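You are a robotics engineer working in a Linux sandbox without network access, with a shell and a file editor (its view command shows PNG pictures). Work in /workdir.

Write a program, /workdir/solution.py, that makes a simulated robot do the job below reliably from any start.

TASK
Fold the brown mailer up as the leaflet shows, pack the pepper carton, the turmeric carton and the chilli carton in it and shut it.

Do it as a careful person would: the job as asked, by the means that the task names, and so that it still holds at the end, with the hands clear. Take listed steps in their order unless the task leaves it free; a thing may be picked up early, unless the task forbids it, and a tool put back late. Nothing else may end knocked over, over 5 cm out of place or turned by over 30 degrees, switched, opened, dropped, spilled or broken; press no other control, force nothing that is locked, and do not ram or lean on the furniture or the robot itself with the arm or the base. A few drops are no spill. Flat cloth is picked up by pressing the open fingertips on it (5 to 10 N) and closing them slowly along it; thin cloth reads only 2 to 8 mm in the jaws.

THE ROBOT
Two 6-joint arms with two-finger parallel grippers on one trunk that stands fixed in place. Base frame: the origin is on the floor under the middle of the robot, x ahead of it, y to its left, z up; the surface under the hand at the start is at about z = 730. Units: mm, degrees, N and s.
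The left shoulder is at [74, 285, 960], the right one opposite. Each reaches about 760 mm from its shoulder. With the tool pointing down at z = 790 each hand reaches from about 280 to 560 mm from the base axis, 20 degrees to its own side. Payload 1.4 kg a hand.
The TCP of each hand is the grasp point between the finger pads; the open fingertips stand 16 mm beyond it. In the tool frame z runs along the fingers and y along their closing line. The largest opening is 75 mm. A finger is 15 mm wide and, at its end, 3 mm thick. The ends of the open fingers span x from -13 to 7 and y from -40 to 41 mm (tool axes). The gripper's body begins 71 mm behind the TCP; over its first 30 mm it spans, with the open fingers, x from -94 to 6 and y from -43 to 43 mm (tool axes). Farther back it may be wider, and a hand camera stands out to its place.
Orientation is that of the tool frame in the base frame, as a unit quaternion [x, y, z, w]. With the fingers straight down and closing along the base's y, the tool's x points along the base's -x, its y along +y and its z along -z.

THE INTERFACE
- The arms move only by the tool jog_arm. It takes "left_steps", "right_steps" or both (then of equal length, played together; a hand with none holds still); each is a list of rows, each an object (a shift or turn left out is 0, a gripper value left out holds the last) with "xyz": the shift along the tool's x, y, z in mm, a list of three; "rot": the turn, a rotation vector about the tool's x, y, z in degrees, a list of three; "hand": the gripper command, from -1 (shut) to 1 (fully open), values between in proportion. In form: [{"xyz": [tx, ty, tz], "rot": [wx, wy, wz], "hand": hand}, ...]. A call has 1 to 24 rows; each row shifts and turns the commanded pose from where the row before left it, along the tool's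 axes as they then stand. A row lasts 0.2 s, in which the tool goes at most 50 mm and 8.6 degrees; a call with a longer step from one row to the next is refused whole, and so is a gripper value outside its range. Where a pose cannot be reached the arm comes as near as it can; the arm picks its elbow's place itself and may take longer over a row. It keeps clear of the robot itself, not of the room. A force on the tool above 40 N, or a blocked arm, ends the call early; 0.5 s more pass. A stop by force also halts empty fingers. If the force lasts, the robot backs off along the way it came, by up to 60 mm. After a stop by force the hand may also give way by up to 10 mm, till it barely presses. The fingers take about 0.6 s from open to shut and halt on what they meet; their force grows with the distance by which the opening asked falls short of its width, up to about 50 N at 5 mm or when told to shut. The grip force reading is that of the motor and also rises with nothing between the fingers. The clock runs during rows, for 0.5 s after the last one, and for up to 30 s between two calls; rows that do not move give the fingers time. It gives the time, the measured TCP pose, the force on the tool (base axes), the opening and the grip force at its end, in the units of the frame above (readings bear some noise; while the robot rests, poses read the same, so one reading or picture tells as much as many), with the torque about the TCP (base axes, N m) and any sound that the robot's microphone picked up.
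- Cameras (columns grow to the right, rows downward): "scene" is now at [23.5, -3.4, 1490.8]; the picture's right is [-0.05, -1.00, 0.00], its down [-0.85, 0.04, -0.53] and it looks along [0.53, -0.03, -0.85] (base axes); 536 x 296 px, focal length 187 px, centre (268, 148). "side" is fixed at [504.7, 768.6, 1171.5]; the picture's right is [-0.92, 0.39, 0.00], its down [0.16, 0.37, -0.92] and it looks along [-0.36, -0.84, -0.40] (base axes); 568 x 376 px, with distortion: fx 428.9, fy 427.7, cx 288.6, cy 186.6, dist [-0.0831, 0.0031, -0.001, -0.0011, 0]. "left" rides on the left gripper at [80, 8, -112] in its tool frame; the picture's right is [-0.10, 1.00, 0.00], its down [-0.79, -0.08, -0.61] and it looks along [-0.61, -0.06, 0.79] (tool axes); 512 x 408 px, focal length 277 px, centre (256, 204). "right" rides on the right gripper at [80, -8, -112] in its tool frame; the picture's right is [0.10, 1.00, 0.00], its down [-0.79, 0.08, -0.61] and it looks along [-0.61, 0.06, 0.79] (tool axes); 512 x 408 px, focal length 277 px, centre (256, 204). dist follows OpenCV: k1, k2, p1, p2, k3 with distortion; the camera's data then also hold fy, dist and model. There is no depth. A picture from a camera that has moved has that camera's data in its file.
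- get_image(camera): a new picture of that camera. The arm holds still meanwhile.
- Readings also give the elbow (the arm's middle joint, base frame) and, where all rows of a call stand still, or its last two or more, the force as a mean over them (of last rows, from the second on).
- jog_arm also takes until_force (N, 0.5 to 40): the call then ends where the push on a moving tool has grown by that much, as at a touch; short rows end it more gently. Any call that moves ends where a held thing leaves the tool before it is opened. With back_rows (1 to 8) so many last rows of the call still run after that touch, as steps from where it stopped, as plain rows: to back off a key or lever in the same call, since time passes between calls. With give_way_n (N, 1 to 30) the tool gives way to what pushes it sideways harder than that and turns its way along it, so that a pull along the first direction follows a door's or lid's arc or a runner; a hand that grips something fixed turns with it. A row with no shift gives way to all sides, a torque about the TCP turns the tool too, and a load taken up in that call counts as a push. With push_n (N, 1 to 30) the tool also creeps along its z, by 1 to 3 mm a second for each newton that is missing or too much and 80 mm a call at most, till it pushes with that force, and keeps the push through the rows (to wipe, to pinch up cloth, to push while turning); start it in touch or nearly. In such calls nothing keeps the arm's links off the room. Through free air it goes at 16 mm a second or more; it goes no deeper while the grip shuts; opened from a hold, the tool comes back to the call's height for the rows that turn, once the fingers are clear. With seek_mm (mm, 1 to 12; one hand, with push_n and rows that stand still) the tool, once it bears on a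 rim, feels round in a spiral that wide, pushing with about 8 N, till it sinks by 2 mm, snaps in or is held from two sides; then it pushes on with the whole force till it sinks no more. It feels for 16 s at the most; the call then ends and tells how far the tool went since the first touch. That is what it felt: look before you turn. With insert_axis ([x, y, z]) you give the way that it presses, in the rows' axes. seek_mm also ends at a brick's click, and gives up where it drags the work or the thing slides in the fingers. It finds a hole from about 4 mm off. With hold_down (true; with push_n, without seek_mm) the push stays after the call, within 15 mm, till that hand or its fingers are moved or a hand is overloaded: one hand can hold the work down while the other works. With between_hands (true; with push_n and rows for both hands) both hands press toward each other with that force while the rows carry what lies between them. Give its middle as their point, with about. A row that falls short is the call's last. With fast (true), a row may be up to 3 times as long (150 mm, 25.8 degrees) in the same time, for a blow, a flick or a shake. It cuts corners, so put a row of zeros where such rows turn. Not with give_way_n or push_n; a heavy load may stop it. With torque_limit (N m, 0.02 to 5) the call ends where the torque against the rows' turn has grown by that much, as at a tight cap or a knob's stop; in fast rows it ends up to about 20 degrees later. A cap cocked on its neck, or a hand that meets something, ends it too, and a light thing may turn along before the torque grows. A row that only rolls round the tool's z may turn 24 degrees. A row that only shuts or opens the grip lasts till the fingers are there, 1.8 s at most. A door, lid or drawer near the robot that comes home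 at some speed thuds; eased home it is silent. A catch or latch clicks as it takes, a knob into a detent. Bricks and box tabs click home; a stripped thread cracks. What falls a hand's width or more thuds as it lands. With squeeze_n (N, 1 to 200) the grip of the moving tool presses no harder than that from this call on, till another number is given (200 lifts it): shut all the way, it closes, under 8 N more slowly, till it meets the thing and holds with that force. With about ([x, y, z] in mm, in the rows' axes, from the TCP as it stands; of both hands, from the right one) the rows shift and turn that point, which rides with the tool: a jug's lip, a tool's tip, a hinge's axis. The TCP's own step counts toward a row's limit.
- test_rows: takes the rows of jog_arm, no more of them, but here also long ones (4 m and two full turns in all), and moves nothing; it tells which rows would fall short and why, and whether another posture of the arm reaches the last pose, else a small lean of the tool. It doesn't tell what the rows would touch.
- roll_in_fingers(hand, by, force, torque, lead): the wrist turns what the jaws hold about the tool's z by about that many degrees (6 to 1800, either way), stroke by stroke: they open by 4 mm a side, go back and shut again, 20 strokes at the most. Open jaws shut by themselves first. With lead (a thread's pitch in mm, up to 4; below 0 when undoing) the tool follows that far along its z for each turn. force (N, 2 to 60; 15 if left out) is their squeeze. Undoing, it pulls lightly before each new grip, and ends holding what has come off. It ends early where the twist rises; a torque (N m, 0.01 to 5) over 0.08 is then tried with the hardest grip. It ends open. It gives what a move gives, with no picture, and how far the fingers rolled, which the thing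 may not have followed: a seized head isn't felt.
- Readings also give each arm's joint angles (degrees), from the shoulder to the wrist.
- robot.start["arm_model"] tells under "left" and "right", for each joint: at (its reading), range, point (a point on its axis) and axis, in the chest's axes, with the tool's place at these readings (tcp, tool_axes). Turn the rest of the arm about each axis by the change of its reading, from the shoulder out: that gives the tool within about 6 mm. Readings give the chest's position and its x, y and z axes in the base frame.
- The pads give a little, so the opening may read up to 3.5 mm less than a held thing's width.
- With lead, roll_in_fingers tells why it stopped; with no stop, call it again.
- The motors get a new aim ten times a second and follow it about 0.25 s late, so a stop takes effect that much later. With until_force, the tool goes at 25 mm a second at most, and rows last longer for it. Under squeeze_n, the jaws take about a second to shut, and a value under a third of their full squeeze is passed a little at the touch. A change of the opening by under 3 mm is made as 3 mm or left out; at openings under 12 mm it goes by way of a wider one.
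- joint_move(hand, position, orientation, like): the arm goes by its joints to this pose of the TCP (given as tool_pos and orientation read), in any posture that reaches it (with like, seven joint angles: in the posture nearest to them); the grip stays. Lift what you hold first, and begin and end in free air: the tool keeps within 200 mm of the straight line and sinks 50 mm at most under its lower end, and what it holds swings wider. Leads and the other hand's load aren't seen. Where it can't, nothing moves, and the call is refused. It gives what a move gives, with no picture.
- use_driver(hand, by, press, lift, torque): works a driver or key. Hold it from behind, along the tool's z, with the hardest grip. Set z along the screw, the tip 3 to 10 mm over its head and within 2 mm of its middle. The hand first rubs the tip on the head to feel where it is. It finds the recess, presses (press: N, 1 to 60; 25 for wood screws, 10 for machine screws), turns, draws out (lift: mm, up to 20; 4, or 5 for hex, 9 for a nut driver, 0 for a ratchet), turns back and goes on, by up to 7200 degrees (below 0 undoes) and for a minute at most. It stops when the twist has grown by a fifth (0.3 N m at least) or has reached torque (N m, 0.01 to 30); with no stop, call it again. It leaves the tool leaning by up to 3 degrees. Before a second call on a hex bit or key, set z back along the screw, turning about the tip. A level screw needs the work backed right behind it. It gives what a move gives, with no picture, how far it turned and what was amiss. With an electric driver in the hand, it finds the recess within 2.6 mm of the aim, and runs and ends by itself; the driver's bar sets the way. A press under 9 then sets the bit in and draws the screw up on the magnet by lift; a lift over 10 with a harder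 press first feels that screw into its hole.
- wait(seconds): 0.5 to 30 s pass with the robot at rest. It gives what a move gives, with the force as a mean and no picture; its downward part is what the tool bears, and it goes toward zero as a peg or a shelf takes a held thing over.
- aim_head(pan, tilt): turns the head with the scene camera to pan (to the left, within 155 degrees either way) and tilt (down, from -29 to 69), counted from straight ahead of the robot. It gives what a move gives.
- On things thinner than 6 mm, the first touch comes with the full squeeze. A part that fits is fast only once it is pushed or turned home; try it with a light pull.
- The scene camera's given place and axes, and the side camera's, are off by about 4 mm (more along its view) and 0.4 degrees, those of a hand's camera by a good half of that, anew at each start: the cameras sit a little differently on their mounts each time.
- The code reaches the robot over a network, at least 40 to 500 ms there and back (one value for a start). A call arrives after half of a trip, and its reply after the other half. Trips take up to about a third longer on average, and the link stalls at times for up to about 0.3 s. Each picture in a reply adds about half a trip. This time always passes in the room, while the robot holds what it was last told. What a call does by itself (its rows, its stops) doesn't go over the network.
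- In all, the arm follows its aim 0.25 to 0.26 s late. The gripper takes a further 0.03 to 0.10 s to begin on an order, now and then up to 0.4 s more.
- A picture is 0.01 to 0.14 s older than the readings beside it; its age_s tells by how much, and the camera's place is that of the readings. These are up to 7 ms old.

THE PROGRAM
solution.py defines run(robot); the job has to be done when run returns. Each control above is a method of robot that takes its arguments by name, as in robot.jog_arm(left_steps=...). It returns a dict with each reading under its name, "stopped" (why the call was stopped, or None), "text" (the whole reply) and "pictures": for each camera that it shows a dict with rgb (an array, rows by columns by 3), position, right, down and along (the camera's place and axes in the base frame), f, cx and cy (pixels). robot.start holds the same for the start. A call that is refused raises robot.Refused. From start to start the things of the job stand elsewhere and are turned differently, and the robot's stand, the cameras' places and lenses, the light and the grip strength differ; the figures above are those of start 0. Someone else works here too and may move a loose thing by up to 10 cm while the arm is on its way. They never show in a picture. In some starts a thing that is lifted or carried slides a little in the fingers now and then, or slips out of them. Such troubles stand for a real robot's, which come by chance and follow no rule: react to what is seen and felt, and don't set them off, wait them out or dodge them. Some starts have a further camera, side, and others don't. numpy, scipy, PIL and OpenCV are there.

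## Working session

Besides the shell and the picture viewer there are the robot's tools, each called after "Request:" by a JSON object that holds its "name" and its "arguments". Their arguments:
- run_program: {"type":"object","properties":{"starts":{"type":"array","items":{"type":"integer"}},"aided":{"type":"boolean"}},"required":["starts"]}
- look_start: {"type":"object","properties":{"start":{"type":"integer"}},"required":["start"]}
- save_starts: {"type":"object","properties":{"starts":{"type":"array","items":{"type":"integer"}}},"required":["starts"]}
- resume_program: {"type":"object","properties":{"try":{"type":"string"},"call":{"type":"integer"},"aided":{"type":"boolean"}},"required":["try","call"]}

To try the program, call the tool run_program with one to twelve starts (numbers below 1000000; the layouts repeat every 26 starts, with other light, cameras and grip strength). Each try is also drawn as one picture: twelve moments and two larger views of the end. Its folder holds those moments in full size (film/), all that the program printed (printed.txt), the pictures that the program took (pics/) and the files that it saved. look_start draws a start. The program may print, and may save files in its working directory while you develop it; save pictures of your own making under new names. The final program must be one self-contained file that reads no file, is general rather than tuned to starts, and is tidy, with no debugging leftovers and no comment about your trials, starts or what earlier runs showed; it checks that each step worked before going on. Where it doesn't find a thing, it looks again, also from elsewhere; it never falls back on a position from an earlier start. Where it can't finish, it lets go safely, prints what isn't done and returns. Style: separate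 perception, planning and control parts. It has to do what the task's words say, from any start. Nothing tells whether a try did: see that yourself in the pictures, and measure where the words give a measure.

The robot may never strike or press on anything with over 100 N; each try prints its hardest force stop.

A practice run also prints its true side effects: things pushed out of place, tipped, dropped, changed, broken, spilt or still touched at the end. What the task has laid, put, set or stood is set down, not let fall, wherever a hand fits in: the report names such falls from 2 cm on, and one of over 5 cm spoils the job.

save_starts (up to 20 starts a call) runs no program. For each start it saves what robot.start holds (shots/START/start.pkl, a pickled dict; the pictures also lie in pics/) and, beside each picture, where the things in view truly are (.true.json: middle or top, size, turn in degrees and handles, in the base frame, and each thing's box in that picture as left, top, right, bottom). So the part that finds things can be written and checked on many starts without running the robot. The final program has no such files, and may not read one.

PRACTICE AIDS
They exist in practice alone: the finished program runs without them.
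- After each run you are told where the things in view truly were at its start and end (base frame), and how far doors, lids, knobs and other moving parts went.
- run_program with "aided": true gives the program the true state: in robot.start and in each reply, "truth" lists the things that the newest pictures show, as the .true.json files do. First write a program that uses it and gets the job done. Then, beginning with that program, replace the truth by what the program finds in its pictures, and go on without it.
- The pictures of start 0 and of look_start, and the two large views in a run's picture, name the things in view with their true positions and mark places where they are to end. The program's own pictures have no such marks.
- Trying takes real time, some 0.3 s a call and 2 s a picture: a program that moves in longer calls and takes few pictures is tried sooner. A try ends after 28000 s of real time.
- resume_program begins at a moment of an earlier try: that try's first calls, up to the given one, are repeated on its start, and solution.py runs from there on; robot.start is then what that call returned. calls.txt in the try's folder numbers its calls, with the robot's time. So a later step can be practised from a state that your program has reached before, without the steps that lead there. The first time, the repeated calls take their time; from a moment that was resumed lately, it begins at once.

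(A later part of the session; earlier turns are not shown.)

```bash
cd /workdir && cmp solution.py old/solution_062.py && echo same && wc solution.py src/*.py && grep -n "def " src/job.py
```

```text
same
  2416  15077 126841 solution.py
   144    577   5279 src/arms.py
    58    364   2574 src/blank.py
   108    718   6196 src/cartons.py
    92    534   4662 src/drive.py
   619   3123  31621 src/job.py
   160    775   5805 src/kin.py
    10     22    234 src/main.py
   127    778   6903 src/pic.py
   103    728   5863 src/route.py
    71    450   3454 src/solid.py
   249   2005  15145 src/stage.py
   202   1746  12533 src/strokes.py
   365   2515  21068 src/track.py
   108    742   5504 src/world.py
   188    909   9124 src/x_dev.py
  5020  31063 262806 total
12:    def __init__(self, robot):
19:    def reach(self, goals):
33:    def stroke(self, side, keys, speed=60.0, rest=0):
48:    def bear_down(self, ways):
56:    def press(self, side, aim, others=None):
61:    def shift(self, side, shifts, through=()):
66:    def withdraw(self, side, way, through=()):
71:    def let_go(self, side, opening=30.0):
78:    def go_to_view(self, view, sides, frame=None):
90:    def free_hands(self):
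93:    def views(self):
96:    def look(self, shift=6.0, turn=3.0, views=None, or_else=None):
110:    def calibrate(self, views):
120:    def survey(self):
130:    def recover(self):
143:    def clear_hands(self):
162:    def give_up(self):
168:    def ensure(self, what, done, action, tries=3):
190:    def __init__(self, robot):
204:    def ears_step(self, side):
207:    def wall_step(self, side):
210:    def carton_step(self, name):
213:    def work(self):
218:    def first_look(self):
223:    def lay_blank(self, goal):
226:        def placed():
234:    def clear_way(self, goal):
239:    def drag(self, goal):
254:    def fold_front(self):
266:    def pinch_wall(self, side, u, lean):
281:    def release_wall(self):
287:    def hold_wall(self, side):
304:    def holds_wall(self, side):
308:    def square_up(self):
316:    def lift_lid(self):
336:    def fold_back(self):
352:    def open_ears(self, side):
355:    def fold_ear(self, side):
367:    def stand_back(self, side):
380:    def roll_side(self, side):
408:    def latch_wall(self, side):
424:    def see_carton(self, side, name):
439:    def still_there(self, side, name):
444:    def pull_carton(self, side, name, goal):
460:    def take_carton(self, name):
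481:    def pack(self, name):
504:    def lower_carton(self, side, lean):
515:    def see_packed(self, name):
522:    def close_row(self):
540:    def is_shut(self):
543:    def take_lid(self, side, others=None):
551:    def tilt_lid(self, slope):
555:    def release_lid(self, side, slope):
560:    def fold_wing(self, side):
571:    def shut_lid(self):
582:    def fold_wings(self):
608:    def fold_tuck(self):
```

```bash
cd /workdir && cat src/job.py
```

```text
class Worker:
    """The moves and looks that all steps are made of."""
    FLAT_VIEWS = [((62, 40, 0), (8, -12), -60, 310), ((95, 40, 0), (5, -14), 0, 270), ((62, 40, 0), (20, 10), -90, 240),
                  ((62, 40, 0), (45, -5), -90, 260), ((62, 40, 0), (12, -33), -96, 250), ((62, 40, 0), (35, 0), -140, 260),
                  ((62, 40, 0), (32, 0), 0, 250)]
    BOX_VIEWS = [((40, 15, 45), (14, -20), -55, 300), ((30, 15, 45), (42, -8), -20, 290), ((35, 15, 45), (16, -36), -96, 290),
                 ((45, 15, 45), (45, -8), -90, 290)]
    HIGH_VIEW = ((60, 10, 0), (10, -14), -55, 420)

    def __init__(self, robot):
        self.robot, self.world, self.driver = robot, World(), Driver(robot)
        self.arms, self.move = self.driver.arms, self.driver.move
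        self.eyes, self.strokes = Eyes(robot, self.arms, self.world), Strokes(self.world)
        self.router, self.stager = Router(self.arms, self.world), Stager(self.arms, self.world)
        self.holder = self.carried = self.other_folds = None

    def reach(self, goals):
        goals = {side: self.arms[side].nearest(goal) for side, goal in goals.items()}
        try:
            moves = self.router.plan(goals)
        except NoWay:
            if len(goals) < 2:
                raise
            self.reach({RIGHT: self.stager.at_rest(RIGHT)})
            moves = self.router.plan(goals)
        for paths in moves:
            self.driver.play(paths)
            for side in paths:
                self.arms[side].aim = goals[side]

    def stroke(self, side, keys, speed=60.0, rest=0):
        if min(self.stager.gap({side: key.aim, -side: self.arms[-side].aim}) for key in keys) < 3:
            raise NoWay('the other hand is in the way')
        self.eyes.tracker.loosen(**{crease: 9.0 for key in keys for crease in key.angles})
        aims = [key.aim for key in keys]
        try:
            self.move({side: aims}, speed, rest)
        except Slip:
            if side == self.holder:
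                raise
            passed = np.argmin([np.linalg.norm(self.arms[side].where(aim.tip) - aim.point) for aim in aims])
            self.move({side: aims[passed:]}, speed, rest)
        for key in keys:
            self.world.angles.update(key.angles)

    def bear_down(self, ways):
        """Moves fingertips that press on the card, and sets one deeper or higher if its push is far from the wanted one."""
        self.move(ways, 45, rest=1)
        for _ in range(4):
            lacks = {arm: 1 + arm.force[2] / arm.aim.force[2] for arm in map(self.arms.get, ways)}
            if aims := {arm.side: arm.aim.sunk(np.clip(4 * lack, -2, 3)) for arm, lack in lacks.items() if abs(lack) > 0.6}:
                self.move(aims, 45, rest=1)

    def press(self, side, aim, others=None):
        """One hand presses the card down, while the other may go to its place."""
        self.reach({side: aim.backed(20), **(others or {})})
        self.bear_down({side: [aim.backed(3), aim]})

    def shift(self, side, shifts, through=()):
        """Moves a hand by the first of these shifts that it has room for."""
        aims = [(through[-1] if through else self.arms[side].aim).moved(shift) for shift in shifts]
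        self.move({side: [*through, next((aim for aim in aims if self.stager.room(side, aim) > 1.5), aims[-1])]}, 110)

    def withdraw(self, side, way, through=()):
        """Draws a hand back along its fingers, or more upwards where it has to."""
        along = (through[-1] if through else self.arms[side].aim).R[:, 2]
        self.shift(side, [part * way * unit(lift * Z - along) for part in (1, 0.6, 0.3) for lift in (0, 1, 9)], through)

    def let_go(self, side, opening=30.0):
        arm = self.arms[side]
        if self.holder == side:
            self.holder = None
            self.eyes.tracker.loosen(front=6)
        self.withdraw(side, 50, [arm.aim.backed(0), arm.aim.backed(0).opened(max(opening, arm.aim.opening))])

    def go_to_view(self, view, sides, frame=None):
        """Brings these hands to a viewpoint, and tells which of them got there."""
        frame = level(*self.world.mailer[:2, 3], -90, BOARD_Z) if frame is None else frame
        frame[0, 3] = max(frame[0, 3], 300)
        goals = {side: self.stager.viewpoint(side, frame, *view) for side in sides}
        for some in [sides] + [[side] for side in sides if len(sides) > 1]:
            if self.stager.gap({side: goals[side] if side in some else arm.aim for side, arm in self.arms.items()}) > 20:
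                with suppress(NoWay):
                    self.reach({side: goals[side] for side in some})
                    return some
        return []

    def free_hands(self):
        return [side for side in self.arms if side != self.holder]

    def views(self):
        return self.BOX_VIEWS if self.world.angles['back'] > 30 else self.FLAT_VIEWS[:4]

    def look(self, shift=6.0, turn=3.0, views=None, or_else=None):
        """Looks at the mailer with the free hands, from more viewpoints where the first ones do not bear the model out."""
        tracker, pictures = self.eyes.tracker, []
        tracker.loosen(shift, turn, **{name: 9 if name in (or_else or {}) else 1.5 for name in CREASES})
        for view in views or self.views():
            pictures = (pictures + [self.eyes.picture(side) for side in self.go_to_view(view, self.free_hands())])[-2:]
            if len(pictures) > 1:
                if tracker.update(pictures, False, or_else):
                    return pictures
                tracker.loosen(6, 3)
                if tracker.update(pictures, True, or_else):
                    return pictures
        raise Trouble('the mailer is not where it was')

    def calibrate(self, views):
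        """Looks at the resting mailer from several postures, to learn where the hands truly are."""
        pictures = []
        for view in views:
            taken = [self.eyes.picture(side) for side in self.go_to_view(view, self.free_hands())]
            pictures += [picture for picture in taken if self.eyes.tracker.update([picture])]
        if len({picture.arm.side for picture in pictures}) < 2:
            raise Trouble('the hands do not see the mailer')
        return pictures

    def survey(self):
        """Finds the mailer from the head, with the hands out of the way."""
        self.reach({side: self.stager.aside(side) for side in self.arms})
        for pan, tilt in ((0, 58), (-20, 50), (20, 66)):
            self.robot.aim_head(pan=pan, tilt=tilt)
            scene = self.eyes.picture()
            if (self.eyes.find_blank if self.world.angles['back'] < 30 else self.eyes.find_mailer)(scene):
                return scene
        raise Trouble('the mailer is not found')

    def recover(self):
        """Frees the hands and finds the mailer again, from high above it or from the head."""
        for ask_head in (False, True, True):
            try:
                self.clear_hands()
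                if ask_head:
                    self.survey()
                self.look(12, 6, [self.HIGH_VIEW], self.other_folds)
                return self.look(3, 2)
            except Trouble as trouble:
                print(f'While looking again: {trouble}.')
        raise Failure('the mailer is not found again')

    def clear_hands(self):
        """Sets down what is carried, lets go and lifts both hands over all that may stand on the board."""
        if self.carried:
            (side, aim), self.carried = self.carried, None
            if self.arms[side].width > 34:
                self.reach({side: aim.moved(72 * Z)})
                self.move({side: aim.backed(0)}, 60)
        for side in sorted(self.arms, key=lambda side: side == self.holder):
            arm = self.arms[side]
            arm.carry()
            if self.stager.room(side, arm.aim, self.world.obstacles()) < 25 or arm.where(TIP)[2] < BOARD_Z + 70:
                with suppress(Trouble):
                    self.let_go(side, 45 if side == self.holder or arm.width > 0.6 else 0)
        self.holder = None
        for side, arm in self.arms.items():
            if (rise := BOARD_Z + 200 - arm.where(TIP)[2]) > 10:
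                with suppress(Trouble):
                    self.shift(side, [part * rise * (Z - side * out * Y) for part in (1, 0.7, 0.4) for out in (0.3, 0)])

    def give_up(self):
        try:
            self.clear_hands()
        except (Trouble, self.robot.Refused) as trouble:
            print(f'The hands are not clear: {trouble}.')

    def ensure(self, what, done, action, tries=3):
        """Acts until the pictures show that a step is done."""
        for _ in range(tries):
            if done():
                return
            try:
                action()
            except Trouble as trouble:
                print(f'While {what}: {trouble}.')
                self.recover()
        if not done():
            raise Failure(f'{what} did not work')


Step = namedtuple('Step', 'what done action tries', defaults=[3])


class Job(Worker):
    """The steps of the leaflet, in their order."""
    LEANING_SLOPE, LID_SLOPE, TUCK_SLOPE, TUCK_GRIP = 73.0, 94.0, 118.0, 26.0
    SPRUNG_LID = dict(lid=46.0, tuck=58.0, wingL=92.0, wingR=100.0)

    def __init__(self, robot):
        super().__init__(robot)
        world, self.row_closed = self.world, False
        self.to_do = [
            Step('looking for the blank', self.eyes.tracker.knows_arms, self.first_look),
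            Step('folding the front wall up', lambda: world.angles['front'] > 55, self.fold_front),
            Step('lifting the lid', lambda: world.angles['back'] > 35, self.lift_lid),
            Step('folding the back wall up', lambda: world.angles['back'] > 68, self.fold_back),
            *(self.ears_step(side) for side in (LEFT, RIGHT)),
            *(self.wall_step(side) for side in (RIGHT, LEFT)),
            *(self.carton_step(name) for name in CartonFinder.COLOURS),
            Step('pushing the cartons together', lambda: self.row_closed, self.close_row, 4),
            Step('shutting the lid', self.is_shut, self.shut_lid)]

    def ears_step(self, side):
        return Step(f'folding the {self.arms[side].name} ears in', lambda: not self.open_ears(side), lambda: self.fold_ear(side), 6)

    def wall_step(self, side):
        return Step(f'rolling the {self.arms[side].name} wall in', lambda: self.world.locked(side), lambda: self.roll_side(side), 4)

    def carton_step(self, name):
        return Step(f'packing the {name} carton', lambda: name in self.world.packed, lambda: self.pack(name), 5)

    def work(self):
        while self.to_do:
            self.ensure(*self.to_do[0])
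            del self.to_do[0]

    def first_look(self):
        pictures = [self.survey()]
        pictures += [picture for side in self.arms if self.eyes.tracker.update([picture := self.eyes.picture(side)])]
        self.eyes.find_cartons(pictures + self.calibrate(self.FLAT_VIEWS[:2]))

    def lay_blank(self, goal):
        misses = [np.inf]

        def placed():
            """On its place, or near it and no nearer for the last drag."""
            misses.append(self.stager.miss(goal))
            return misses[-1] < 1 or 0.8 * misses[-2] < misses[-1] < 1.8

        self.ensure('clearing the board', lambda: not self.stager.in_the_way(goal), lambda: self.clear_way(goal), 8)
        self.ensure('laying the blank straight', placed, lambda: self.drag(goal), 12)

    def clear_way(self, goal):
        name = self.stager.in_the_way(goal)[0]
        side = self.stager.nearer_hand(name)
        self.pull_carton(side, name, self.stager.free_spot(side, name, self.stager.taken_ground(goal)))

    def drag(self, goal):
        """Slides the blank under two fingertips. The soft arms trail behind, so they push ahead until they have arrived."""
        end, ways = self.stager.drag(goal)
        self.reach({side: way[0].moved(21 * Z) for side, way in ways.items()})
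        self.bear_down({side: [way[0].moved(2 * Z), way[0].pushing(-11 * Z)] for side, way in ways.items()})
        self.bear_down({side: self.strokes.slide(ways[side], arm.aim, 0.5 * arm.force[2]) for side, arm in self.arms.items()})
        for _ in range(6):
            lags = {side: (way[-1].point - self.arms[side].where()) * [1, 1, 0] for side, way in ways.items()}
            if max(map(np.linalg.norm, lags.values())) < 3:
                break
            self.bear_down({side: self.arms[side].aim.pushing(0.7 * lag / (np.linalg.norm(lag) + 0.1) ** 0.5) for side, lag in lags.items()})
        self.move({side: [replace(arm.aim, force=-11 * Z), ways[side][-1].moved(25 * Z)] for side, arm in self.arms.items()}, 100)
        self.world.mailer = end
        self.look(8, 4)

    def fold_front(self):
        self.lay_blank(self.stager.edge_place())
        if not self.eyes.tracker.knows_arms(closely=True):
            self.calibrate(self.FLAT_VIEWS[1:])
        under, over, away = self.strokes.front_wall()
        self.press(LEFT, self.strokes.press(LEFT, -10, 24, (30, 15), -44), {RIGHT: under[0].aim})
        self.stroke(RIGHT, under[1:], 40)
        self.stroke(RIGHT, over, rest=1)
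        self.stroke(RIGHT, away, 100)
        self.withdraw(LEFT, 40)
        self.look()

    def pinch_wall(self, side, u, lean):
        """Takes the front wall between the fingers, follows its edge up and draws the mailer to its work place."""
        grip, front = self.strokes.wall_grip(side, u, lean), np.radians(self.world.angles['front'])
        slack, drop = 52 * np.cos(front), 52 * (1 - np.sin(front))
        around = grip.moved(-slack / 2 * self.world.mailer[:3, 1] - drop * Z).opened(34 + abs(slack))
        self.reach({side: around.backed(48 + drop), -side: self.stager.at_rest(-side)})
        self.holder = side
        self.move({side: [around, grip]}, rest=2)
        if self.arms[side].width < 0.6:
            raise Trouble('the front wall is not between the fingers')
        place = self.stager.work_place()
        self.move({side: self.strokes.wall_grip(side, u, lean, place)}, 40)
        self.world.mailer = place
        self.eyes.tracker.settle(front=90.0)

    def release_wall(self):
        """Lets the front wall go; it leans out until a side wall holds its ear."""
        if self.holder:
            self.let_go(self.holder, 40)
            self.world.angles['front'] = 86.0 if any(map(self.world.locked, self.arms)) else 68.0

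    def hold_wall(self, side):
        """Pinches the front wall, sets the mailer on its work place and holds it down there."""
        if self.holds_wall(side):
            return
        self.release_wall()
        if self.world.mailer[0, 3] < self.stager.NEAREST:
            self.pinch_wall(side, 40, 15)
            self.release_wall()
            self.look(8, 4)
        self.pinch_wall(side, 49 if self.world.locked(side) else 56, 36)
        self.move({side: replace(self.arms[side].aim, force=-8 * Z)}, 40)
        if self.world.angles['outer' + SUFFIX[-side]] < 25:
            self.eyes.tracker.loosen(**{ear + SUFFIX[-side]: 7 for ear in ('fear', 'bear') if self.world.angles[ear + SUFFIX[-side]] > 30})
< truncated lines 300-329 >
...(front=74, back=5, lid=1, wingR=wing)
        self.eyes.tracker.loosen(5, 2, back=2, lid=2, wingR=2.9)
        self.eyes.tracker.update([self.eyes.picture(RIGHT)])
        self.stroke(RIGHT, strokes.lid_lift(), 80)
        self.withdraw(LEFT, 50)
        self.look(8, 4)

    def fold_back(self):
        if self.stager.cramped():
            self.lay_blank(self.stager.work_place())
        else:
            self.square_up()
        rise, over, away = self.strokes.back_wall()
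        self.press(LEFT, self.strokes.flap_press(LEFT), {RIGHT: rise[0].aim})
        self.stroke(RIGHT, rise[1:], 80)
        self.stroke(RIGHT, over, 40)
        self.driver.wait(5)
        self.stroke(RIGHT, away, 100)
        self.withdraw(LEFT, 50)
        self.world.angles.update(front=64, bearL=-15, bearR=-15)
        self.eyes.tracker.loosen(front=9, bearL=9, bearR=9)
        self.look(10, 5)

    def open_ears(self, side):
        return [wall for wall in ('back', 'front') if self.world.angles[wall[0] + 'ear' + SUFFIX[side]] < 72]

    def fold_ear(self, side):
        self.hold_wall(-side)
        for wall in self.open_ears(side)[:1]:
            keys, away = self.strokes.ear(side, wall)
            self.reach({side: keys[0].aim.backed(35)})
            self.stroke(side, keys, 70, rest=2)
            self.stroke(side, away, 100)
            self.eyes.tracker.loosen(**{'wing' + SUFFIX[side]: 6})
            self.look(4, 2.5)
            if wall in self.open_ears(side):
                self.release_wall()

    def stand_back(self, side):
        """Takes the lid, pushes the back wall upright with it and leans it back out of the way."""
        self.hold_wall(-side)
        self.take_lid(side)
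        self.world.angles.update(back=90, lid=-5)
        upright, push = self.strokes.lid_grip(side, self.LEANING_SLOPE), 0 if self.world.locked(-side) else 6
        self.move({side: [upright, replace(upright, force=self.world.mailer[:3, :3] @ [0, -push, -3])]}, 40)
        self.driver.wait(3)
        self.move({side: [upright, upright.opened(40), upright.opened(40).backed(90)]}, 70)
        self.world.angles['wing' + SUFFIX[side]] = 6
        self.eyes.tracker.loosen(back=6 * bool(push), lid=9, wingR=6, wingL=6)
        self.look(3, 2)

    def roll_side(self, side):
        strokes, angles = self.strokes, self.world.angles
        self.hold_wall(-side)
        if angles['outer' + SUFFIX[side]] < 25:
            self.ensure(*self.ears_step(side))
        self.ensure('standing the back wall up', lambda: self.world.free_to_roll(side), lambda: self.stand_back(side))
        self.hold_wall(-side)
        held, (under, roll, shut) = self.arms[-side].aim, strokes.side_wall(side)
        if angles['outer' + SUFFIX[side]] > 25:
            over = strokes.over_wall(side)
            self.reach({side: over[0].aim})
            self.stroke(side, over[1:] + roll[-1:])
        else:
            self.reach({side: under[0]})
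            tipping = [strokes.tipped(held, -side, 8)] * 2 + [held.backed(0), held]
            self.move({side: under[1:] + [roll[0].aim, roll[1].aim], -side: tipping}, 50)
            self.stroke(side, roll[2:], 70)
        self.stroke(side, shut, 40, rest=1)
        self.release_wall()
        self.shift(-side, [side * way * Y + 10 * Z for way in (110, 80, 55)])
        clicked = self.latch_wall(side)
        self.eyes.tracker.loosen(wingR=9, wingL=9, back=9)
        self.look(10, 5)
        if clicked and self.world.locked(side):
            folds = dict(outer=89.5, top=87, inner=93, fear=89.5, bear=89.5)
            self.eyes.tracker.settle(**{name + SUFFIX[side]: angle for name, angle in folds.items()})
            self.eyes.tracker.settle(**{wall: 89.5 for wall in ('front', 'back') if angles[wall] > 78})

    def latch_wall(self, side):
        """Shutting the tilted fingers lifts a side wall's tab over the base; tilting them on pushes it into its slot, with a click."""
        clamp, self.holder = self.strokes.wall_clamp, side
        self.driver.sounds()
        for first in (10, 14, 8, 18):
            self.move({side: [clamp(side, first, 30), clamp(side, first)]}, rest=2)
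            for tilt in range(first + 8, 27, 4) if self.arms[side].width < 6 + 0.65 * first else ():
                if 'click' not in self.driver.heard:
                    self.move({side: clamp(side, tilt, force=(2, 0, -8))}, rest=1)
            self.move({side: self.arms[side].aim.backed(0).opened(30)}, 80)
            if clicked := 'click' in self.driver.sounds():
                break
        self.move({side: clamp(side, 0, 27).moved(side * 8 * self.world.mailer[:3, 0])}, 80)
        self.let_go(side)
        return clicked

    def see_carton(self, side, name):
        """Looks for a carton with one hand from where it is, then from above its last place, then from the head."""
        if self.eyes.find_cartons([self.eyes.picture(side)], [name]).get(name, 99) < 3:
            return
        if name in self.world.cartons:
            place = self.world.cartons[name][:2, 3]
            for lean in (-15, -40, 15):
                if self.go_to_view(((0, 0, 10), (0, lean), -90, 290), [side], self.stager.facing(side, place)):
                    if self.eyes.find_cartons([self.eyes.picture(side)], [name]).get(name, 99) < 6:
                        return
        self.world.note_carton(name)
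        self.eyes.find_cartons([self.survey()] + [self.eyes.picture(side) for side in self.arms], [name])
        if name not in self.world.cartons:
            raise Trouble(f'the {name} carton is not found on the board')

    def still_there(self, side, name):
        expected = self.world.cartons[name][:3, 3].copy()
        self.see_carton(side, name)
        return np.linalg.norm(self.world.cartons[name][:3, 3] - expected) < 25

    def pull_carton(self, side, name, goal):
        """Draws a carton over the board towards a goal."""
        first, *_ = self.stager.carton_pull(side, name, goal)
        self.reach({side: self.stager.hovering(first), -side: self.stager.at_rest(-side)})
        if not self.still_there(side, name):
            return
        first, last, end = self.stager.carton_pull(side, name, goal)
        self.reach({side: first.moved(25 * Z)})
        self.move({side: first}, 50, rest=1)
        self.move({side: [first.towards(last, 0.2)]}, 40)
        self.move({side: last}, 70, rest=1)
        off = last.moved(6 * unit(first.point - last.point))
        self.move({side: [off.moved(8 * Z), off.moved(25 * Z), self.stager.hovering(off)]}, 100)
        self.world.cartons[name][:2, 3] = end
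        self.see_carton(side, name)

    def take_carton(self, name):
        """Grips a carton across its width, after drawing it to where that can be done. Gives the hand and its lean."""
        if name not in self.world.cartons:
            self.see_carton(RIGHT, name)
        for _ in range(9):
            side = self.stager.nearer_hand(name)
            self.reach({-side: self.stager.at_rest(-side)})
            if not (grip := self.stager.carton_grip(side, name)):
                self.pull_carton(side, name, self.stager.free_spot(side, name))
                continue
            self.reach({side: grip[1].moved(45 * Z)})
            if self.still_there(side, name) and (grip := self.stager.carton_grip(side, name)):
                lean, aim = grip
                self.reach({side: aim.moved(25 * Z)})
                touching = replace(aim, force=-2.5 * Z)
                self.move({side: [aim.moved(9 * Z), aim.moved(4.5 * Z), aim, touching, touching.opened(30)]}, rest=2)
                if abs(self.arms[side].width - 38.5) > 3:
                    raise Trouble(f'the {name} carton is not between the fingers')
                return side, lean
        raise Trouble(f'the {name} carton cannot be taken')

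    def pack(self, name):
        self.square_up()
        side, lean = self.take_carton(name)
        arm, tracker = self.arms[side], self.eyes.tracker
        self.world.note_carton(name)
        self.holder, self.carried = side, (side, arm.aim)
        self.move({side: arm.aim.moved(72 * Z)}, 100)
        arm.carry(self.stager.held_carton(lean))
        self.reach({side: self.stager.carton_place(side, lean)[0].moved(-35 * self.world.mailer[:3, 1])})
        tracker.loosen(3, 1.5)
        if not tracker.update([self.eyes.picture(side)]):
            self.look()
        home = self.lower_carton(side, lean)
        self.move({side: home}, 40, rest=1)
        self.holder = self.carried = None
        arm.carry()
        aside = self.world.mailer[:3, 0] / 3
        self.move({side: [home.moved(max(width - 40, 0) * aside).opened(width) for width in (34, 34, 37, 37, 41, 41, 45)]}, rest=2)
        if len(self.world.packed) == 1:
            self.move({side: [arm.aim.backed(26), *self.stager.carton_shove(side)]}, 50)
        self.shift(side, [70 * Z, 50 * Z])
        self.see_packed(name)

    def lower_carton(self, side, lean):
        """Lowers the carried carton to the mailer's floor, a little to one side if it lands on something."""
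        for nudge in (0, 3.5, -3.5):
            over, down, home = self.stager.carton_place(side, lean, nudge)
            self.reach({side: over})
            self.move({side: [down.towards(over, 0.25), down]}, 50, rest=1)
            if self.arms[side].where()[2] < down.point[2] + 4.5:
                return home
            self.move({side: over}, 80)
        raise Trouble('the carton does not go down')

    def see_packed(self, name):
        """Looks into the mailer, from more viewpoints if the first do not show a carton."""
        for first in range(len(self.BOX_VIEWS)):
            pictures = self.look(4, 2, self.BOX_VIEWS[first:] + self.BOX_VIEWS[:first])
            if name in self.eyes.find_cartons(pictures, [name], 14):
                return

    def close_row(self):
        """Pushes the cartons together from both side walls, to make room for the lid's wings.

        A finger that lands on a carton drags it off the wall instead, and has to come again."""
        finger, heights = self.strokes.row_finger, dict.fromkeys(self.arms, 23)
        self.reach({side: finger(side, 68, 32).backed(55) for side in self.arms})
        self.move({side: [finger(side, 68, 32), finger(side, 80, 28)] for side in self.arms})
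        for _ in range(3):
            heights = {side: z if self.arms[side].bears_down() else z - 4 for side, z in heights.items()}
            self.move({side: finger(side, 80, z, push=3) for side, z in heights.items()}, 40, rest=1)
        landed = any(arm.bears_down() for arm in self.arms.values())
        ways = {side: self.strokes.row_squeeze(side, z) for side, z in heights.items()}
        self.move({side: squeeze for side, (squeeze, _) in ways.items()}, 30, rest=2)
        span = np.linalg.norm(self.arms[LEFT].where() - self.arms[RIGHT].where())
        self.move({side: away for side, (_, away) in ways.items()}, 80)
        self.eyes.find_cartons(self.look(4, 2), doubt=5)
        self.row_closed = not landed and span < 3 * CARTON[0] + 24 and len(self.world.packed) == len(CartonFinder.COLOURS)

    def is_shut(self):
        return self.world.lid_slope() > 172

    def take_lid(self, side, others=None):
        strokes, slope = self.strokes, self.world.lid_slope()
        grip = replace(strokes.lid_grip(side, slope, 60), R=strokes.lid_grip(side, max(slope, 72)).R)
        self.reach({side: grip.backed(90), **(others or {})})
        self.move({side: [grip, strokes.lid_grip(side, max(slope, 76), 12), strokes.lid_grip(side, max(slope, 78))]}, 70, rest=2)
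        if self.arms[side].width < 0.6:
            raise Trouble('the lid is not between the fingers')

    def tilt_lid(self, slope):
        self.world.mailer = self.stager.work_place()
        self.stroke(self.holder, [Key(self.strokes.lid_grip(self.holder, slope), {'lid': slope - self.world.angles['back']})], 50)

    def release_lid(self, side, slope):
        self.move({side: self.strokes.lid_release(side, slope)}, 70)
        wing = 'wing' + SUFFIX[side]
        self.world.angles[wing] = min(self.world.angles[wing], 98)

    def fold_wing(self, side):
        self.look()
        slope = self.world.lid_slope()
        keys = self.strokes.wing(side, slope)
        self.reach({side: keys[0].aim.backed(30)})
        self.stroke(side, keys[:4], 70)
        self.stroke(side, keys[4:], 50, rest=2)
        if self.arms[side].width > 9:
            raise Trouble('the wing does not fold flat')
        return slope

    def shut_lid(self):
        self.fold_wings()
        self.other_folds = self.SPRUNG_LID
        self.fold_tuck()
        strokes = self.strokes
        self.stroke(LEFT, [strokes.tuck(LEFT, slope, 118, self.TUCK_GRIP, lean) for slope, lean in ((132, 12), (144, 22), (157, 30))], 40)
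        self.stroke(LEFT, [strokes.lid_top(LEFT, *key) for key in ((159, 36, 10, 2), (165, 50, 0, 2), (180, 50, -5, 6))], 40, rest=2)
        self.withdraw(LEFT, 115)
        self.world.angles['lid'] = 90
        self.look(8, 4, or_else=self.SPRUNG_LID)

    def fold_wings(self):
        """The left hand steadies the lid while the right one folds its wing; that one then holds the lid by it."""
        if self.world.lid_slope() > 112 or self.world.angles['wingL'] > 45:
            keys = self.strokes.lid_prop(LEFT, self.TUCK_SLOPE + 2)
            self.reach({LEFT: keys[0].aim.backed(60), RIGHT: self.stager.at_rest(RIGHT)})
            self.holder = LEFT
            self.stroke(LEFT, keys)
            self.fold_wing(RIGHT)
            self.withdraw(LEFT, 80)
        else:
            self.square_up()
            self.take_lid(LEFT, {RIGHT: self.stager.at_rest(RIGHT)})
            self.holder = LEFT
            self.tilt_lid(self.LID_SLOPE)
            self.release_lid(LEFT, self.fold_wing(RIGHT))
        self.holder = RIGHT
        for _ in range(3):
            if self.world.angles['wingL'] < 84:
                self.tilt_lid(self.LID_SLOPE)
                self.release_lid(LEFT, self.fold_wing(LEFT))
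            self.tilt_lid(self.TUCK_SLOPE)
            self.look(8, 4)
            if self.world.angles['wingL'] >= 84:
                return
        raise Trouble('the left wing does not stay in')

    def fold_tuck(self):
        """Folds the tuck far enough to go in behind the front wall, but no farther: its spring holds the lid shut."""
        slope = self.world.lid_slope()
        tuck = partial(self.strokes.tuck, LEFT, slope)
        self.reach({LEFT: tuck(-35, 44).aim})
        self.stroke(LEFT, [tuck(angle, 44, push=push) for angle, push in ((0, 0), (35, 2), (65, 3), (95, 4.5), (118, 5))])
        for opening in (34, 30, self.TUCK_GRIP):
            self.stroke(LEFT, [tuck(118, opening, push=4)], rest=2)
        self.stroke(LEFT, [tuck(118, self.TUCK_GRIP)])
        self.release_lid(RIGHT, slope)
        self.holder = None
        self.reach({RIGHT: self.stager.at_rest(RIGHT)})
```

```bash
cd /workdir && cat src/cartons.py src/stage.py; ls -d runs/* tries/* 2>/dev/null | tail -5; ls
```

```text
class CartonFinder:
    """Finds the cartons on the board by their colour against the wood, and fits a box's outline to each."""
    COLOURS = {'pepper': (-0.35, -0.06), 'turmeric': (-0.02, 0.57), 'chilli': (0.65, 0.01)}
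    MIDDLE = BOARD_Z + CARTON[2] / 2

    def __init__(self, picture, world):
        self.picture, self.world = picture, world
        self.pixels = np.dstack(np.indices(picture.free.shape)[::-1]).astype(float)
        ground = picture.on_plane(self.pixels, BOARD_Z)
        way = np.linalg.norm(ground - picture.camera[:3, 3], axis=2)
        margin = world.board_margin(ground)
        self.on_wood, self.over_wood = ((picture.free > 0.5) & (margin > least) for least in (3 + 0.008 * way, -35))
        self.pixel_area = (way / picture.f) ** 2
        chroma = -np.diff(picture.logs, axis=2)
        self.chroma = chroma - (np.median(chroma[self.on_wood], axis=0) if self.on_wood.any() else 0)

    def blob(self, name):
        """The outline of the largest patch of a carton's colour or None, and the pixels that tell.

        Those just beyond the board's edge don't, where the table has that colour too."""
        colour = np.array(self.COLOURS[name])
        along, across = (self.chroma @ axis / (colour @ colour) for axis in (colour, [-colour[1], colour[0]]))
        rim = self.over_wood & ~self.on_wood
        known = self.on_wood if (along[rim] > 0.3).sum() > 0.25 * rim.sum() else self.over_wood
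        mask = np.uint8(known & (along > 0.55) & (np.abs(across) < 0.45 * along))
        size = 1 + 2 * int(5 / np.sqrt(np.median(self.pixel_area[mask > 0]))) if mask.any() else 1
        count, labels = cv2.connectedComponents(cv2.dilate(mask, np.ones((size, size))))
        areas = np.bincount(labels.ravel(), (mask * self.pixel_area).ravel(), count)
        return cv2.convexHull(np.int32(self.pixels[(labels == areas.argmax()) & (mask > 0)])) if areas.max() > 350 else None, known

    def outlines(self, x):
        """Those of a whole carton at (x, y, yaw) and of its top."""
        corners, _ = self.picture.project(apply(level(*x, self.MIDDLE), CARTON_CORNERS))
        return [cv2.convexHull(np.float32(some))[:, 0] for some in (corners, corners[1::2])]

    @staticmethod
    def cover(hull, pixels):
        """How much of each pixel an outline covers."""
        normals = (np.roll(hull, -1, 0) - hull) @ [[0, 1], [-1, 0]]
        normals /= np.linalg.norm(normals, axis=1, keepdims=True)
        return np.clip((pixels @ normals.T - (hull * normals).sum(1)).min(1) + 0.5, 0, 1)

    def find(self, name):
        """By how many millimetres a carton's pose may be off, and that pose; or None. Its sides may lose their colour in the shade."""
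        picture, (hull, known) = self.picture, self.blob(name)
        if hull is None:
            return None
        patch = cv2.fillConvexPoly(np.zeros(known.shape, np.uint8), hull, 1) > 0
        centre = picture.on_plane(self.pixels[patch].mean(0), self.MIDDLE)
        points = picture.on_plane(self.pixels, self.MIDDLE + 6)
        near = np.linalg.norm(points - centre, axis=2) < 75
        stride = max(1, int(np.sqrt(near.sum() / 5000)))
        near &= (self.pixels % stride == 0).all(2)
        frames = [self.world.mailer @ F for F in panel_frames(self.world.angles).values()]
        unseen = ~known[near] | covered(points[near], picture.camera[:3, 3], frames)
        pixels = self.pixels[near]
        weights = np.where(patch[near], 0.9, np.where(unseen, -0.03, -0.06)), np.where(patch[near], 0.15, np.where(unseen, -0.03, -1.0))
        score = lambda x: 100 * sum(self.cover(hull, pixels) @ w for hull, w in zip(self.outlines(x), weights)) / patch[near].sum()
        x, fit = max((climb(score, [*centre[:2], yaw], [6, 6, 12], 5) for yaw in (0, 60, 120)), key=lambda found: found[1])
        whole, top = self.outlines(x)
        of_whole, of_top = (patch.sum() / cv2.contourArea(hull) for hull in (whole, top))
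        in_view = stride ** 2 * self.cover(whole, pixels) @ (patch[near] | ~unseen) / cv2.contourArea(whole)
        flaws = [40 * (0.92 - of_top), 40 * (of_whole - 1.08), 25 * (0.93 - in_view), 0.2 * (88 - fit), 15 - self.world.board_margin(x)]
        doubt = np.sqrt(self.pixel_area[patch].mean()) + np.maximum(flaws, 0).sum()
        return (doubt, level(*x, self.MIDDLE)) if fit > 60 and of_whole > 0.2 else None


class Eyes:
    """Takes pictures and keeps the world up to date with them."""

    def __init__(self, robot, arms, world):
        self.robot, self.arms, self.world = robot, arms, world
        self.tracker = Tracker(arms, world)

    def picture(self, side=None):
        """A picture from a hand's camera or the head's, without the robot and what it carries."""
        arm = self.arms.get(side)
        name = arm.name if arm else 'scene'
        picture = Picture(self.robot.get_image(camera=name)['pictures'][name], arm)
        picture.hide(TRUNK)
        for other in self.arms.values():
            picture.hide(other.solids(other.joints(), other.width))
        return picture

    def find_blank(self, scene):
        """Looks all over the head's picture for the board and the flat blank."""
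        view = TopView(scene, BOARD_Z)
        if self.world.board is None:
            self.world.board, _ = view.find_board()
        self.world.mailer = view.find_blank(self.world)[0] @ pose(p=Z)
        self.tracker.loosen(6, 2)
        return self.tracker.update([scene])

    def find_mailer(self, scene):
        """Looks in the head's picture for the mailer as it was last folded."""
        self.world.mailer = level(*next(self.tracker.hunt([scene])), BOARD_Z + 1)
        return True

    def find_cartons(self, pictures, names=CartonFinder.COLOURS, doubt=np.inf):
        """Notes the cartons that these pictures show, and tells by how much each may be off."""
        finders, doubts = [CartonFinder(picture, self.world) for picture in pictures], {}
        for name in names:
            if found := [sight for finder in finders if (sight := finder.find(name)) and sight[0] < doubt]:
                doubts[name], place = min(found, key=lambda sight: sight[0])
                self.world.note_carton(name, place)
        return doubts


def turn_between(first, last):
    """The shorter turn from one pose to another; half a turn goes by way of heading zero."""
    turn = wrap(heading(last) - heading(first))
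    return turn if abs(turn) < 165 else heading(last) - heading(first)


def way_between(first, last, count):
    """Poses along a straight, evenly turning way over the board."""
    turn = turn_between(first, last)
    return [pose(rot(Z, turn * t) @ first[:3, :3], first[:3, 3] + (last - first)[:3, 3] * t) for t in np.linspace(0, 1, count)]


def off_platform(frame):
    """How far a hand that works at a place leans away from the robot, to keep clear of its platform."""
    return np.clip((290 - frame[0, 3]) / 2.5, 0, 14)


Pull = namedtuple('Pull', 'gap z opening longest cameras leans')


class Stager:
    """Picks places on the board, and how the hands stand there so that they keep clear of things and of the robot."""
    TIPS, NEAREST = 6, 290.0
    BEST_PLACE, CORNER, OVERHANG = np.array([382.0, 4.0]), np.array([70.0, -87.0, 0.0]), 16.0
    SLOTS = [(-42, -47), (9, 9), (48, 46)]
    LANES = np.array([(u, v, 0) for u in range(100, 201, 20) for v in range(110, 191, 20)]
                     + [(s * u, v, 0) for s in (-1, 1) for u in range(190, 271, 20) for v in range(-45, 26, 14)])
    LEANS = [lean for lean in product(range(-60, 61, 12), range(-60, 37, 6)) if np.hypot(*lean) < 66]
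    UPRIGHT = [lean for lean in LEANS if np.hypot(*lean) < 33]
    RAKE = Pull(14, 6, 28, 999, (-90, 90), [(0, v) for v in range(-50, 51, 10)])
    HOOKS = Pull(16, 6, 0, 75, (0, 180), LEANS), Pull(9, 9, 0, 75, (0, 180), LEANS)
    PRESSES = [Pull(-inside, 17, 0, 90, (90, -90, 45, 135, 0, 180), leans) for leans, inside in product((UPRIGHT, LEANS), (19, 12))]

    def __init__(self, arms, world):
        self.arms, self.world = arms, world

    def room(self, side, aim, things=np.zeros((0, 3))):
        """The least clearance of an arm at an aim, its joints' limits included."""
        arm = self.arms[side]
        q = arm.solve(replace(aim, force=np.zeros(3)))
        margin = arm.kin.margin(q)
        if margin < -10:
            return 1.5 * margin
        solids = arm.solids(q, aim.opening)
        beads, sizes = solids.beads()
        each = solids.distances(things).min(1, initial=99)
        each[:self.TIPS] += 5
        floor = (self.world.headroom(beads) - sizes)[solids.owner >= self.TIPS].min() + 4
        return min(1.5 * margin, floor, (TRUNK.distances(beads) - sizes).min() - 8, each.min())

    def gap(self, aims):
        """How far the arms are apart at these aims."""
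        right, left = (self.arms[side].solids(self.arms[side].solve(aims[side]), aims[side].opening) for side in (RIGHT, LEFT))
        beads, sizes = left.beads()
        return (right.distances(beads) - sizes).min()

    def best_place(self, insets):
        """Where the mailer faces the robot, with a corner of its flat front wall one of these ways inside the board's near edge."""
        spots = [(along, inset - BOARD[1] / 2, 0) for along in range(-400, 401) for inset in insets]
        spots = (apply(self.world.board, np.array(spots)) - apply(level(0, 0, -90, 0), self.CORNER))[:, :2]
        return level(*spots[np.argmin((spots - self.BEST_PLACE) ** 2 @ [3, 1])], -90, BOARD_Z + 1)

    def cramped(self):
        """Whether the board's near edge lies under the robot's platform, where no finger gets at it."""
        return self.best_place([0])[0, 3] < self.NEAREST

    def off_leaflet(self, frame, points):
        """A pose of the mailer, drawn back as far as these points of it need."""
        return pose(p=min(self.world.before_leaflet(points).min() - 8, 0) * self.world.board[:3, 1]) @ frame

    def edge_place(self):
        """Where a corner of the flat front wall overhangs the board: its near edge if that is free, else its far one."""
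        if not self.cramped():
            return self.best_place([-self.OVERHANG])
        along = apply(inv(self.world.board), [*self.BEST_PLACE, 0])[0]
        return self.world.board @ pose(rot(Z, 180), [along, BOARD[1] / 2 + self.CORNER[1] + 2, 1])

    def work_place(self):
        """Where the mailer faces the robot, with room behind it for its lid and for a hand."""
        if not self.cramped():
            return self.best_place(range(-25, 12, 3))
        best = level(*self.BEST_PLACE, -90, BOARD_Z + 1)
        behind = 236 if self.world.angles['back'] < 30 else 205 if self.world.angles['back'] < 68 else 156
        return self.off_leaflet(best, apply(best, behind * Y[None]))

    def miss(self, goal):
        """How far the blank lies from a place, where 1 is as far as it may."""
        off = apply(self.world.mailer, self.CORNER) - apply(goal, self.CORNER)
        return max(abs(off @ self.world.board[:3, 1]) / 5, np.linalg.norm(off) / 18, abs(heading(inv(goal) @ self.world.mailer)) / 5)

    def taken_ground(self, goal):
        """Points on the board that the blank passes on its way to a goal, or the fingers as they slide under it there."""
        points = [self.world.card(frame) for frame in way_between(self.world.mailer, goal, 9)] + [apply(goal, self.LANES)]
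        points.append(apply(self.work_place(), self.LANES[self.LANES[:, 1] < 100]))
        return cKDTree(np.concatenate(points)[:, :2])

    def in_the_way(self, goal):
        ground = self.taken_ground(goal)
        return [name for name, T in self.world.cartons.items() if ground.query(apply(T, CARTON_TOP)[:, :2])[0].min() < 14]

    def nearer_hand(self, name):
        return min(self.arms, key=lambda side: np.linalg.norm(self.arms[side].kin.base - self.world.cartons[name][:3, 3]))

    def free_runs(self, name, spots):
        """What a carton lacks on its straight ways to these spots: room beside other things, and the board under it."""
        start = self.world.cartons[name][:2, 3]
        others = [apply(T, CARTON_TOP) for other, T in self.world.cartons.items() if other != name]
        things = cKDTree(np.concatenate([self.world.card()] + others)[:, :2])
        room = things.query(start + (spots - start)[:, None] * np.linspace(0.1, 1, 10)[:, None])[0]
        lacks = [42 - self.world.board_margin(spots), min(42, things.query(start)[0] - 4) - room.min(1)]
        return np.maximum(lacks, 0).sum(0), room[:, -1]

    def free_spot(self, side, name, ground=None):
        """A place on the board to which a carton can be drawn straight, and where the hand can take it however it lies."""
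        spots = np.mgrid[200:720:10, -460:461:10].reshape(2, -1).T.astype(float)
        length, reach = (np.linalg.norm(spots - point[:2], axis=1) for point in (self.world.cartons[name][:, 3], self.arms[side].kin.base))
        lack, room = self.free_runs(name, spots)
        lack += np.maximum(30 - length, 0) + (np.maximum(60 - ground.query(spots)[0], 0) if ground else 0)
        ease = np.minimum(np.min([spots[:, 0] - 320, 515 - reach, room - 70], 0), 25)
        return spots[np.argmax(ease * (0.3 if ground else 1) - 10 * lack - 0.06 * length)]

    def facing(self, side, point):
        """A frame on the board whose v points away from an arm's foot."""
        out = point[:2] - self.arms[side].kin.base[:2]
        return level(*point[:2], np.degrees(np.arctan2(out[1], out[0])) - 90, BOARD_Z)

    @staticmethod
    def hovering(aim):
        return aim.moved(25 * Z).backed(35).opened(60 - 30 * abs(aim.R[2, 1]))

    def fingertip(self, side, hand, spot, leans, things):
        """The room of a hand whose fingertips come down on a spot, and its aim, at the least of these leans that leaves enough."""
        best = -99, None
        for lean in sorted(leans, key=np.linalg.norm):
            aim = hand(*spot, lean=lean)
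            if self.arms[side].margin(aim) > 3:
                room = min(self.room(side, at, things) for at in (aim, aim.moved(25 * Z), self.hovering(aim)))
                best = max(best, (min(room, 14) - 0.06 * np.linalg.norm(lean), aim), key=lambda option: option[0])
                if room > 12:
                    break
        return best

    def carton_pull(self, side, name, goal):
        """The first and last aims of a pull towards a goal, and where it leaves the carton.

        Two fingertips rake it along from behind. Where they can't, one hooks it, or else presses on its top, for a short way."""
        carton, things = self.world.cartons[name], self.world.obstacles(but=name)
        whole = np.append(goal - carton[:2, 3], 0)
        pulls = [*product((self.RAKE, self.HOOKS[0], self.PRESSES[0]), [0]), *product(self.HOOKS, (0, 25, -25, 50, -50)), *product(self.PRESSES[1:], [0])]
        for (gap, z, opening, longest, cameras, leans), swerve in pulls:
            length, way = min(np.linalg.norm(whole), longest), rot(Z, swerve) @ unit(whole)
            frame, end = level(*carton[:2, 3], np.degrees(np.arctan2(way[1], way[0])) + 90, BOARD_Z), (carton[:3, 3] + length * way)[:2]
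            if swerve and self.free_runs(name, end[None])[0] > 8:
                continue
            rim = apply(inv(frame) @ carton, CARTON_RIM)
            behind = rim[np.abs(rim[:, 0]) < 12 + opening / 2, 1].max() + gap if gap > 0 else rim[np.abs(rim[:, 0]) < 3, 1].min() - gap
            for camera in cameras:
                hand = Hand(frame, side, camera=camera, tip=LOWEST, opening=opening)
                room, first = self.fingertip(side, hand, (0, behind, z), leans, things)
                if room > 1:
                    room, last = self.fingertip(side, hand, (0, min(behind, 22) - length, z), leans, things)
                if room > 1:
                    return *(replace(aim, force=-15 * (gap < 0) * Z) for aim in (first, last)), end
        raise Trouble(f'the {name} carton is out of reach')

    def carton_hold(self, side, frame, lean, opening):
        return Hand(frame, side, lean=(0, -lean), camera=-90, opening=opening)(0, -3, -3.5)

    def carton_grip(self, side, name):
        """How far the hand leans, and its aim, to take a carton across its width; None where there is no room for it."""
        things, options = self.world.obstacles(but=name), []
        for lean in (22, 27, 32, 37):
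            for half in (0, 180):
                aim = self.carton_hold(side, self.world.cartons[name] @ pose(rot(Z, half)), lean, 66)
                room = min(self.room(side, aim.moved(z * Z), things) for z in (0, 45))
                options.append((min(room, 12) - 0.1 * abs(lean - 34), lean, aim))
        room, *grip = max(options, key=lambda option: option[0])
        return grip if room > 4 else None

    def held_carton(self, lean):
        """A gripped carton as a solid in the tool's frame."""
        return inv(self.carton_hold(RIGHT, np.eye(4), lean, 0).pose()), CARTON / 2, 2.0

    def carton_place(self, side, lean, nudge=0.0):
        """Aims over the first free slot, down in it and at its end.

        The carton is tilted as far as it takes to keep the hand off the side walls and the lid."""
        down, home = max(self.SLOTS, key=lambda slot: min([abs(slot[1] - T[0, 3]) for T in self.world.packed.values()] + [30]))

        def hold(u, lift):
            roll, pitch = np.clip((abs(u) - 32) * 0.75, 0, 14), max(32 - lean, 0)
            frame = self.world.mailer @ pose(rot(Y, -np.sign(u) * roll) @ rot(X, pitch), [u, 6, 9.5 + lift + roll / 3 + pitch / 2])
            return self.carton_hold(side, frame, lean, 30)

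        return hold(down + nudge, 72), hold(down + nudge, 1.5), hold(home, 0)

    def carton_shove(self, side):
        """The way of the shut fingers that push the second carton up to the first, to make room for the third."""
        shut = lambda u, z: self.carton_hold(side, self.world.mailer @ pose(p=[u, 10, z]), 32, 0)
        return [shut(43, 34), shut(43, 15), shut(16, 15), shut(16, 15), shut(23, 16)]

    def drag(self, goal):
        """The way of the blank in one stroke towards a goal, and of the two fingertips that press on it."""
        first, turn = self.world.mailer, turn_between(self.world.mailer, goal)
        pivot = pose(p=[0, 60, 0])
        strokes = int(np.ceil(abs(turn) / 50 + 1e-6))
        frames = [F @ inv(pivot) for F in way_between(first @ pivot, goal @ pivot, 6 * strokes + 1)[:7]]
        frames = [first] + [self.off_leaflet(F, self.world.card(F)) for F in frames[1:]]
        things, best = [self.world.obstacles(frame=frames[k]) for k in (0, -1)], (-np.inf, None)
        for merit, ways in self.drag_options(frames):
            if merit + 12 <= best[0]:
                break
            best = max(best, (merit + min(self.drag_room(ways, things), 12), ways), key=lambda option: option[0])
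        return frames[-1], best[1]

    def drag_options(self, frames):
        """The ways of two fingertips that ride on the blank, with their merits: those far apart and upright come first."""
        ring = 12 * np.array([(np.cos(a), np.sin(a), 0) for a in np.arange(8) * np.pi / 4])
        merit = lambda v, half, left, ahead, style: 0.06 * half - 0.01 * (v + abs(left)) - 0.03 * ahead - 0.1 * style[0] - 0.002 * style[1]
        choices = product((0, 30, 60, 100, 140), (110, 90, 70), (0, 25, 50), (0, 40), ((7, -70), (7, -40), (20, -70)))
        for choice in sorted(choices, key=lambda choice: -merit(*choice)):
            v, half, left, ahead, (lean, camera) = choice
            spots = {s: v * Y + [ahead, left - s * half, 0] @ frames[3][:3, :3] for s in self.arms}
            if all((panel_at(spot + ring) >= 0).all() for spot in spots.values()):
                places = {s: [level(*apply(F, spot)[:2], -90, BOARD_Z + 1) for F in frames] for s, spot in spots.items()}
                yield merit(*choice), {s: [Hand(F, s, (lean, off_platform(F) - 6), camera, LOWEST)(0, 0, 1) for F in way] for s, way in places.items()}

    def drag_room(self, ways, things):
        """The least clearance of the hands on their ways, also when they push ahead."""
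        ends = [{s: way[k] for s, way in ways.items()} for k in (0, -1)]
        pushes = [{s: way[k].pushing(6 * unit(way[k].point - way[k - 1].point + 1e-6 * Z)) for s, way in ways.items()} for k in (1, 3, -1)]
        room = [min(self.room(s, aim, near), self.world.board_margin(aim.point) - 14) for end, near in zip(ends, things) for s, aim in end.items()]
        room += [self.room(s, aim.moved(4 * aim.force)) for aims in pushes for s, aim in aims.items()]
        return min(room + [self.gap(aims) - 12 for aims in ends + pushes])

    def viewpoint(self, side, frame, spot, lean, camera, distance):
        """An aim at which a spot of a frame lies in the clear upper part of a hand's picture."""
        return Hand(frame, side, lean, camera, np.array([80, -8, -112]) + distance * unit([-0.36, 0.03, 0.93]), 75)(*spot)

    def aside(self, side):
        """A hand out of the head's view of the board."""
        return Hand(level(300, 0, -90, BOARD_Z), side, lean=(10, -10), opening=75)(430, -20, 240)

    def at_rest(self, side):
        """A hand beside the mailer, out of the other's way."""
        x, y = self.world.mailer[:2, 3]
        return Hand(level(max(x, 345), y, -90, BOARD_Z), side, lean=(20, -10), camera=-60, opening=75)(190, -30, 130)
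runs/062_start1008
runs/062_start1009
runs/062_start1010
runs/062_start1011
runs/062_start1012
old
pics
runs
shots
solution.py
src
start0
tools
v
```

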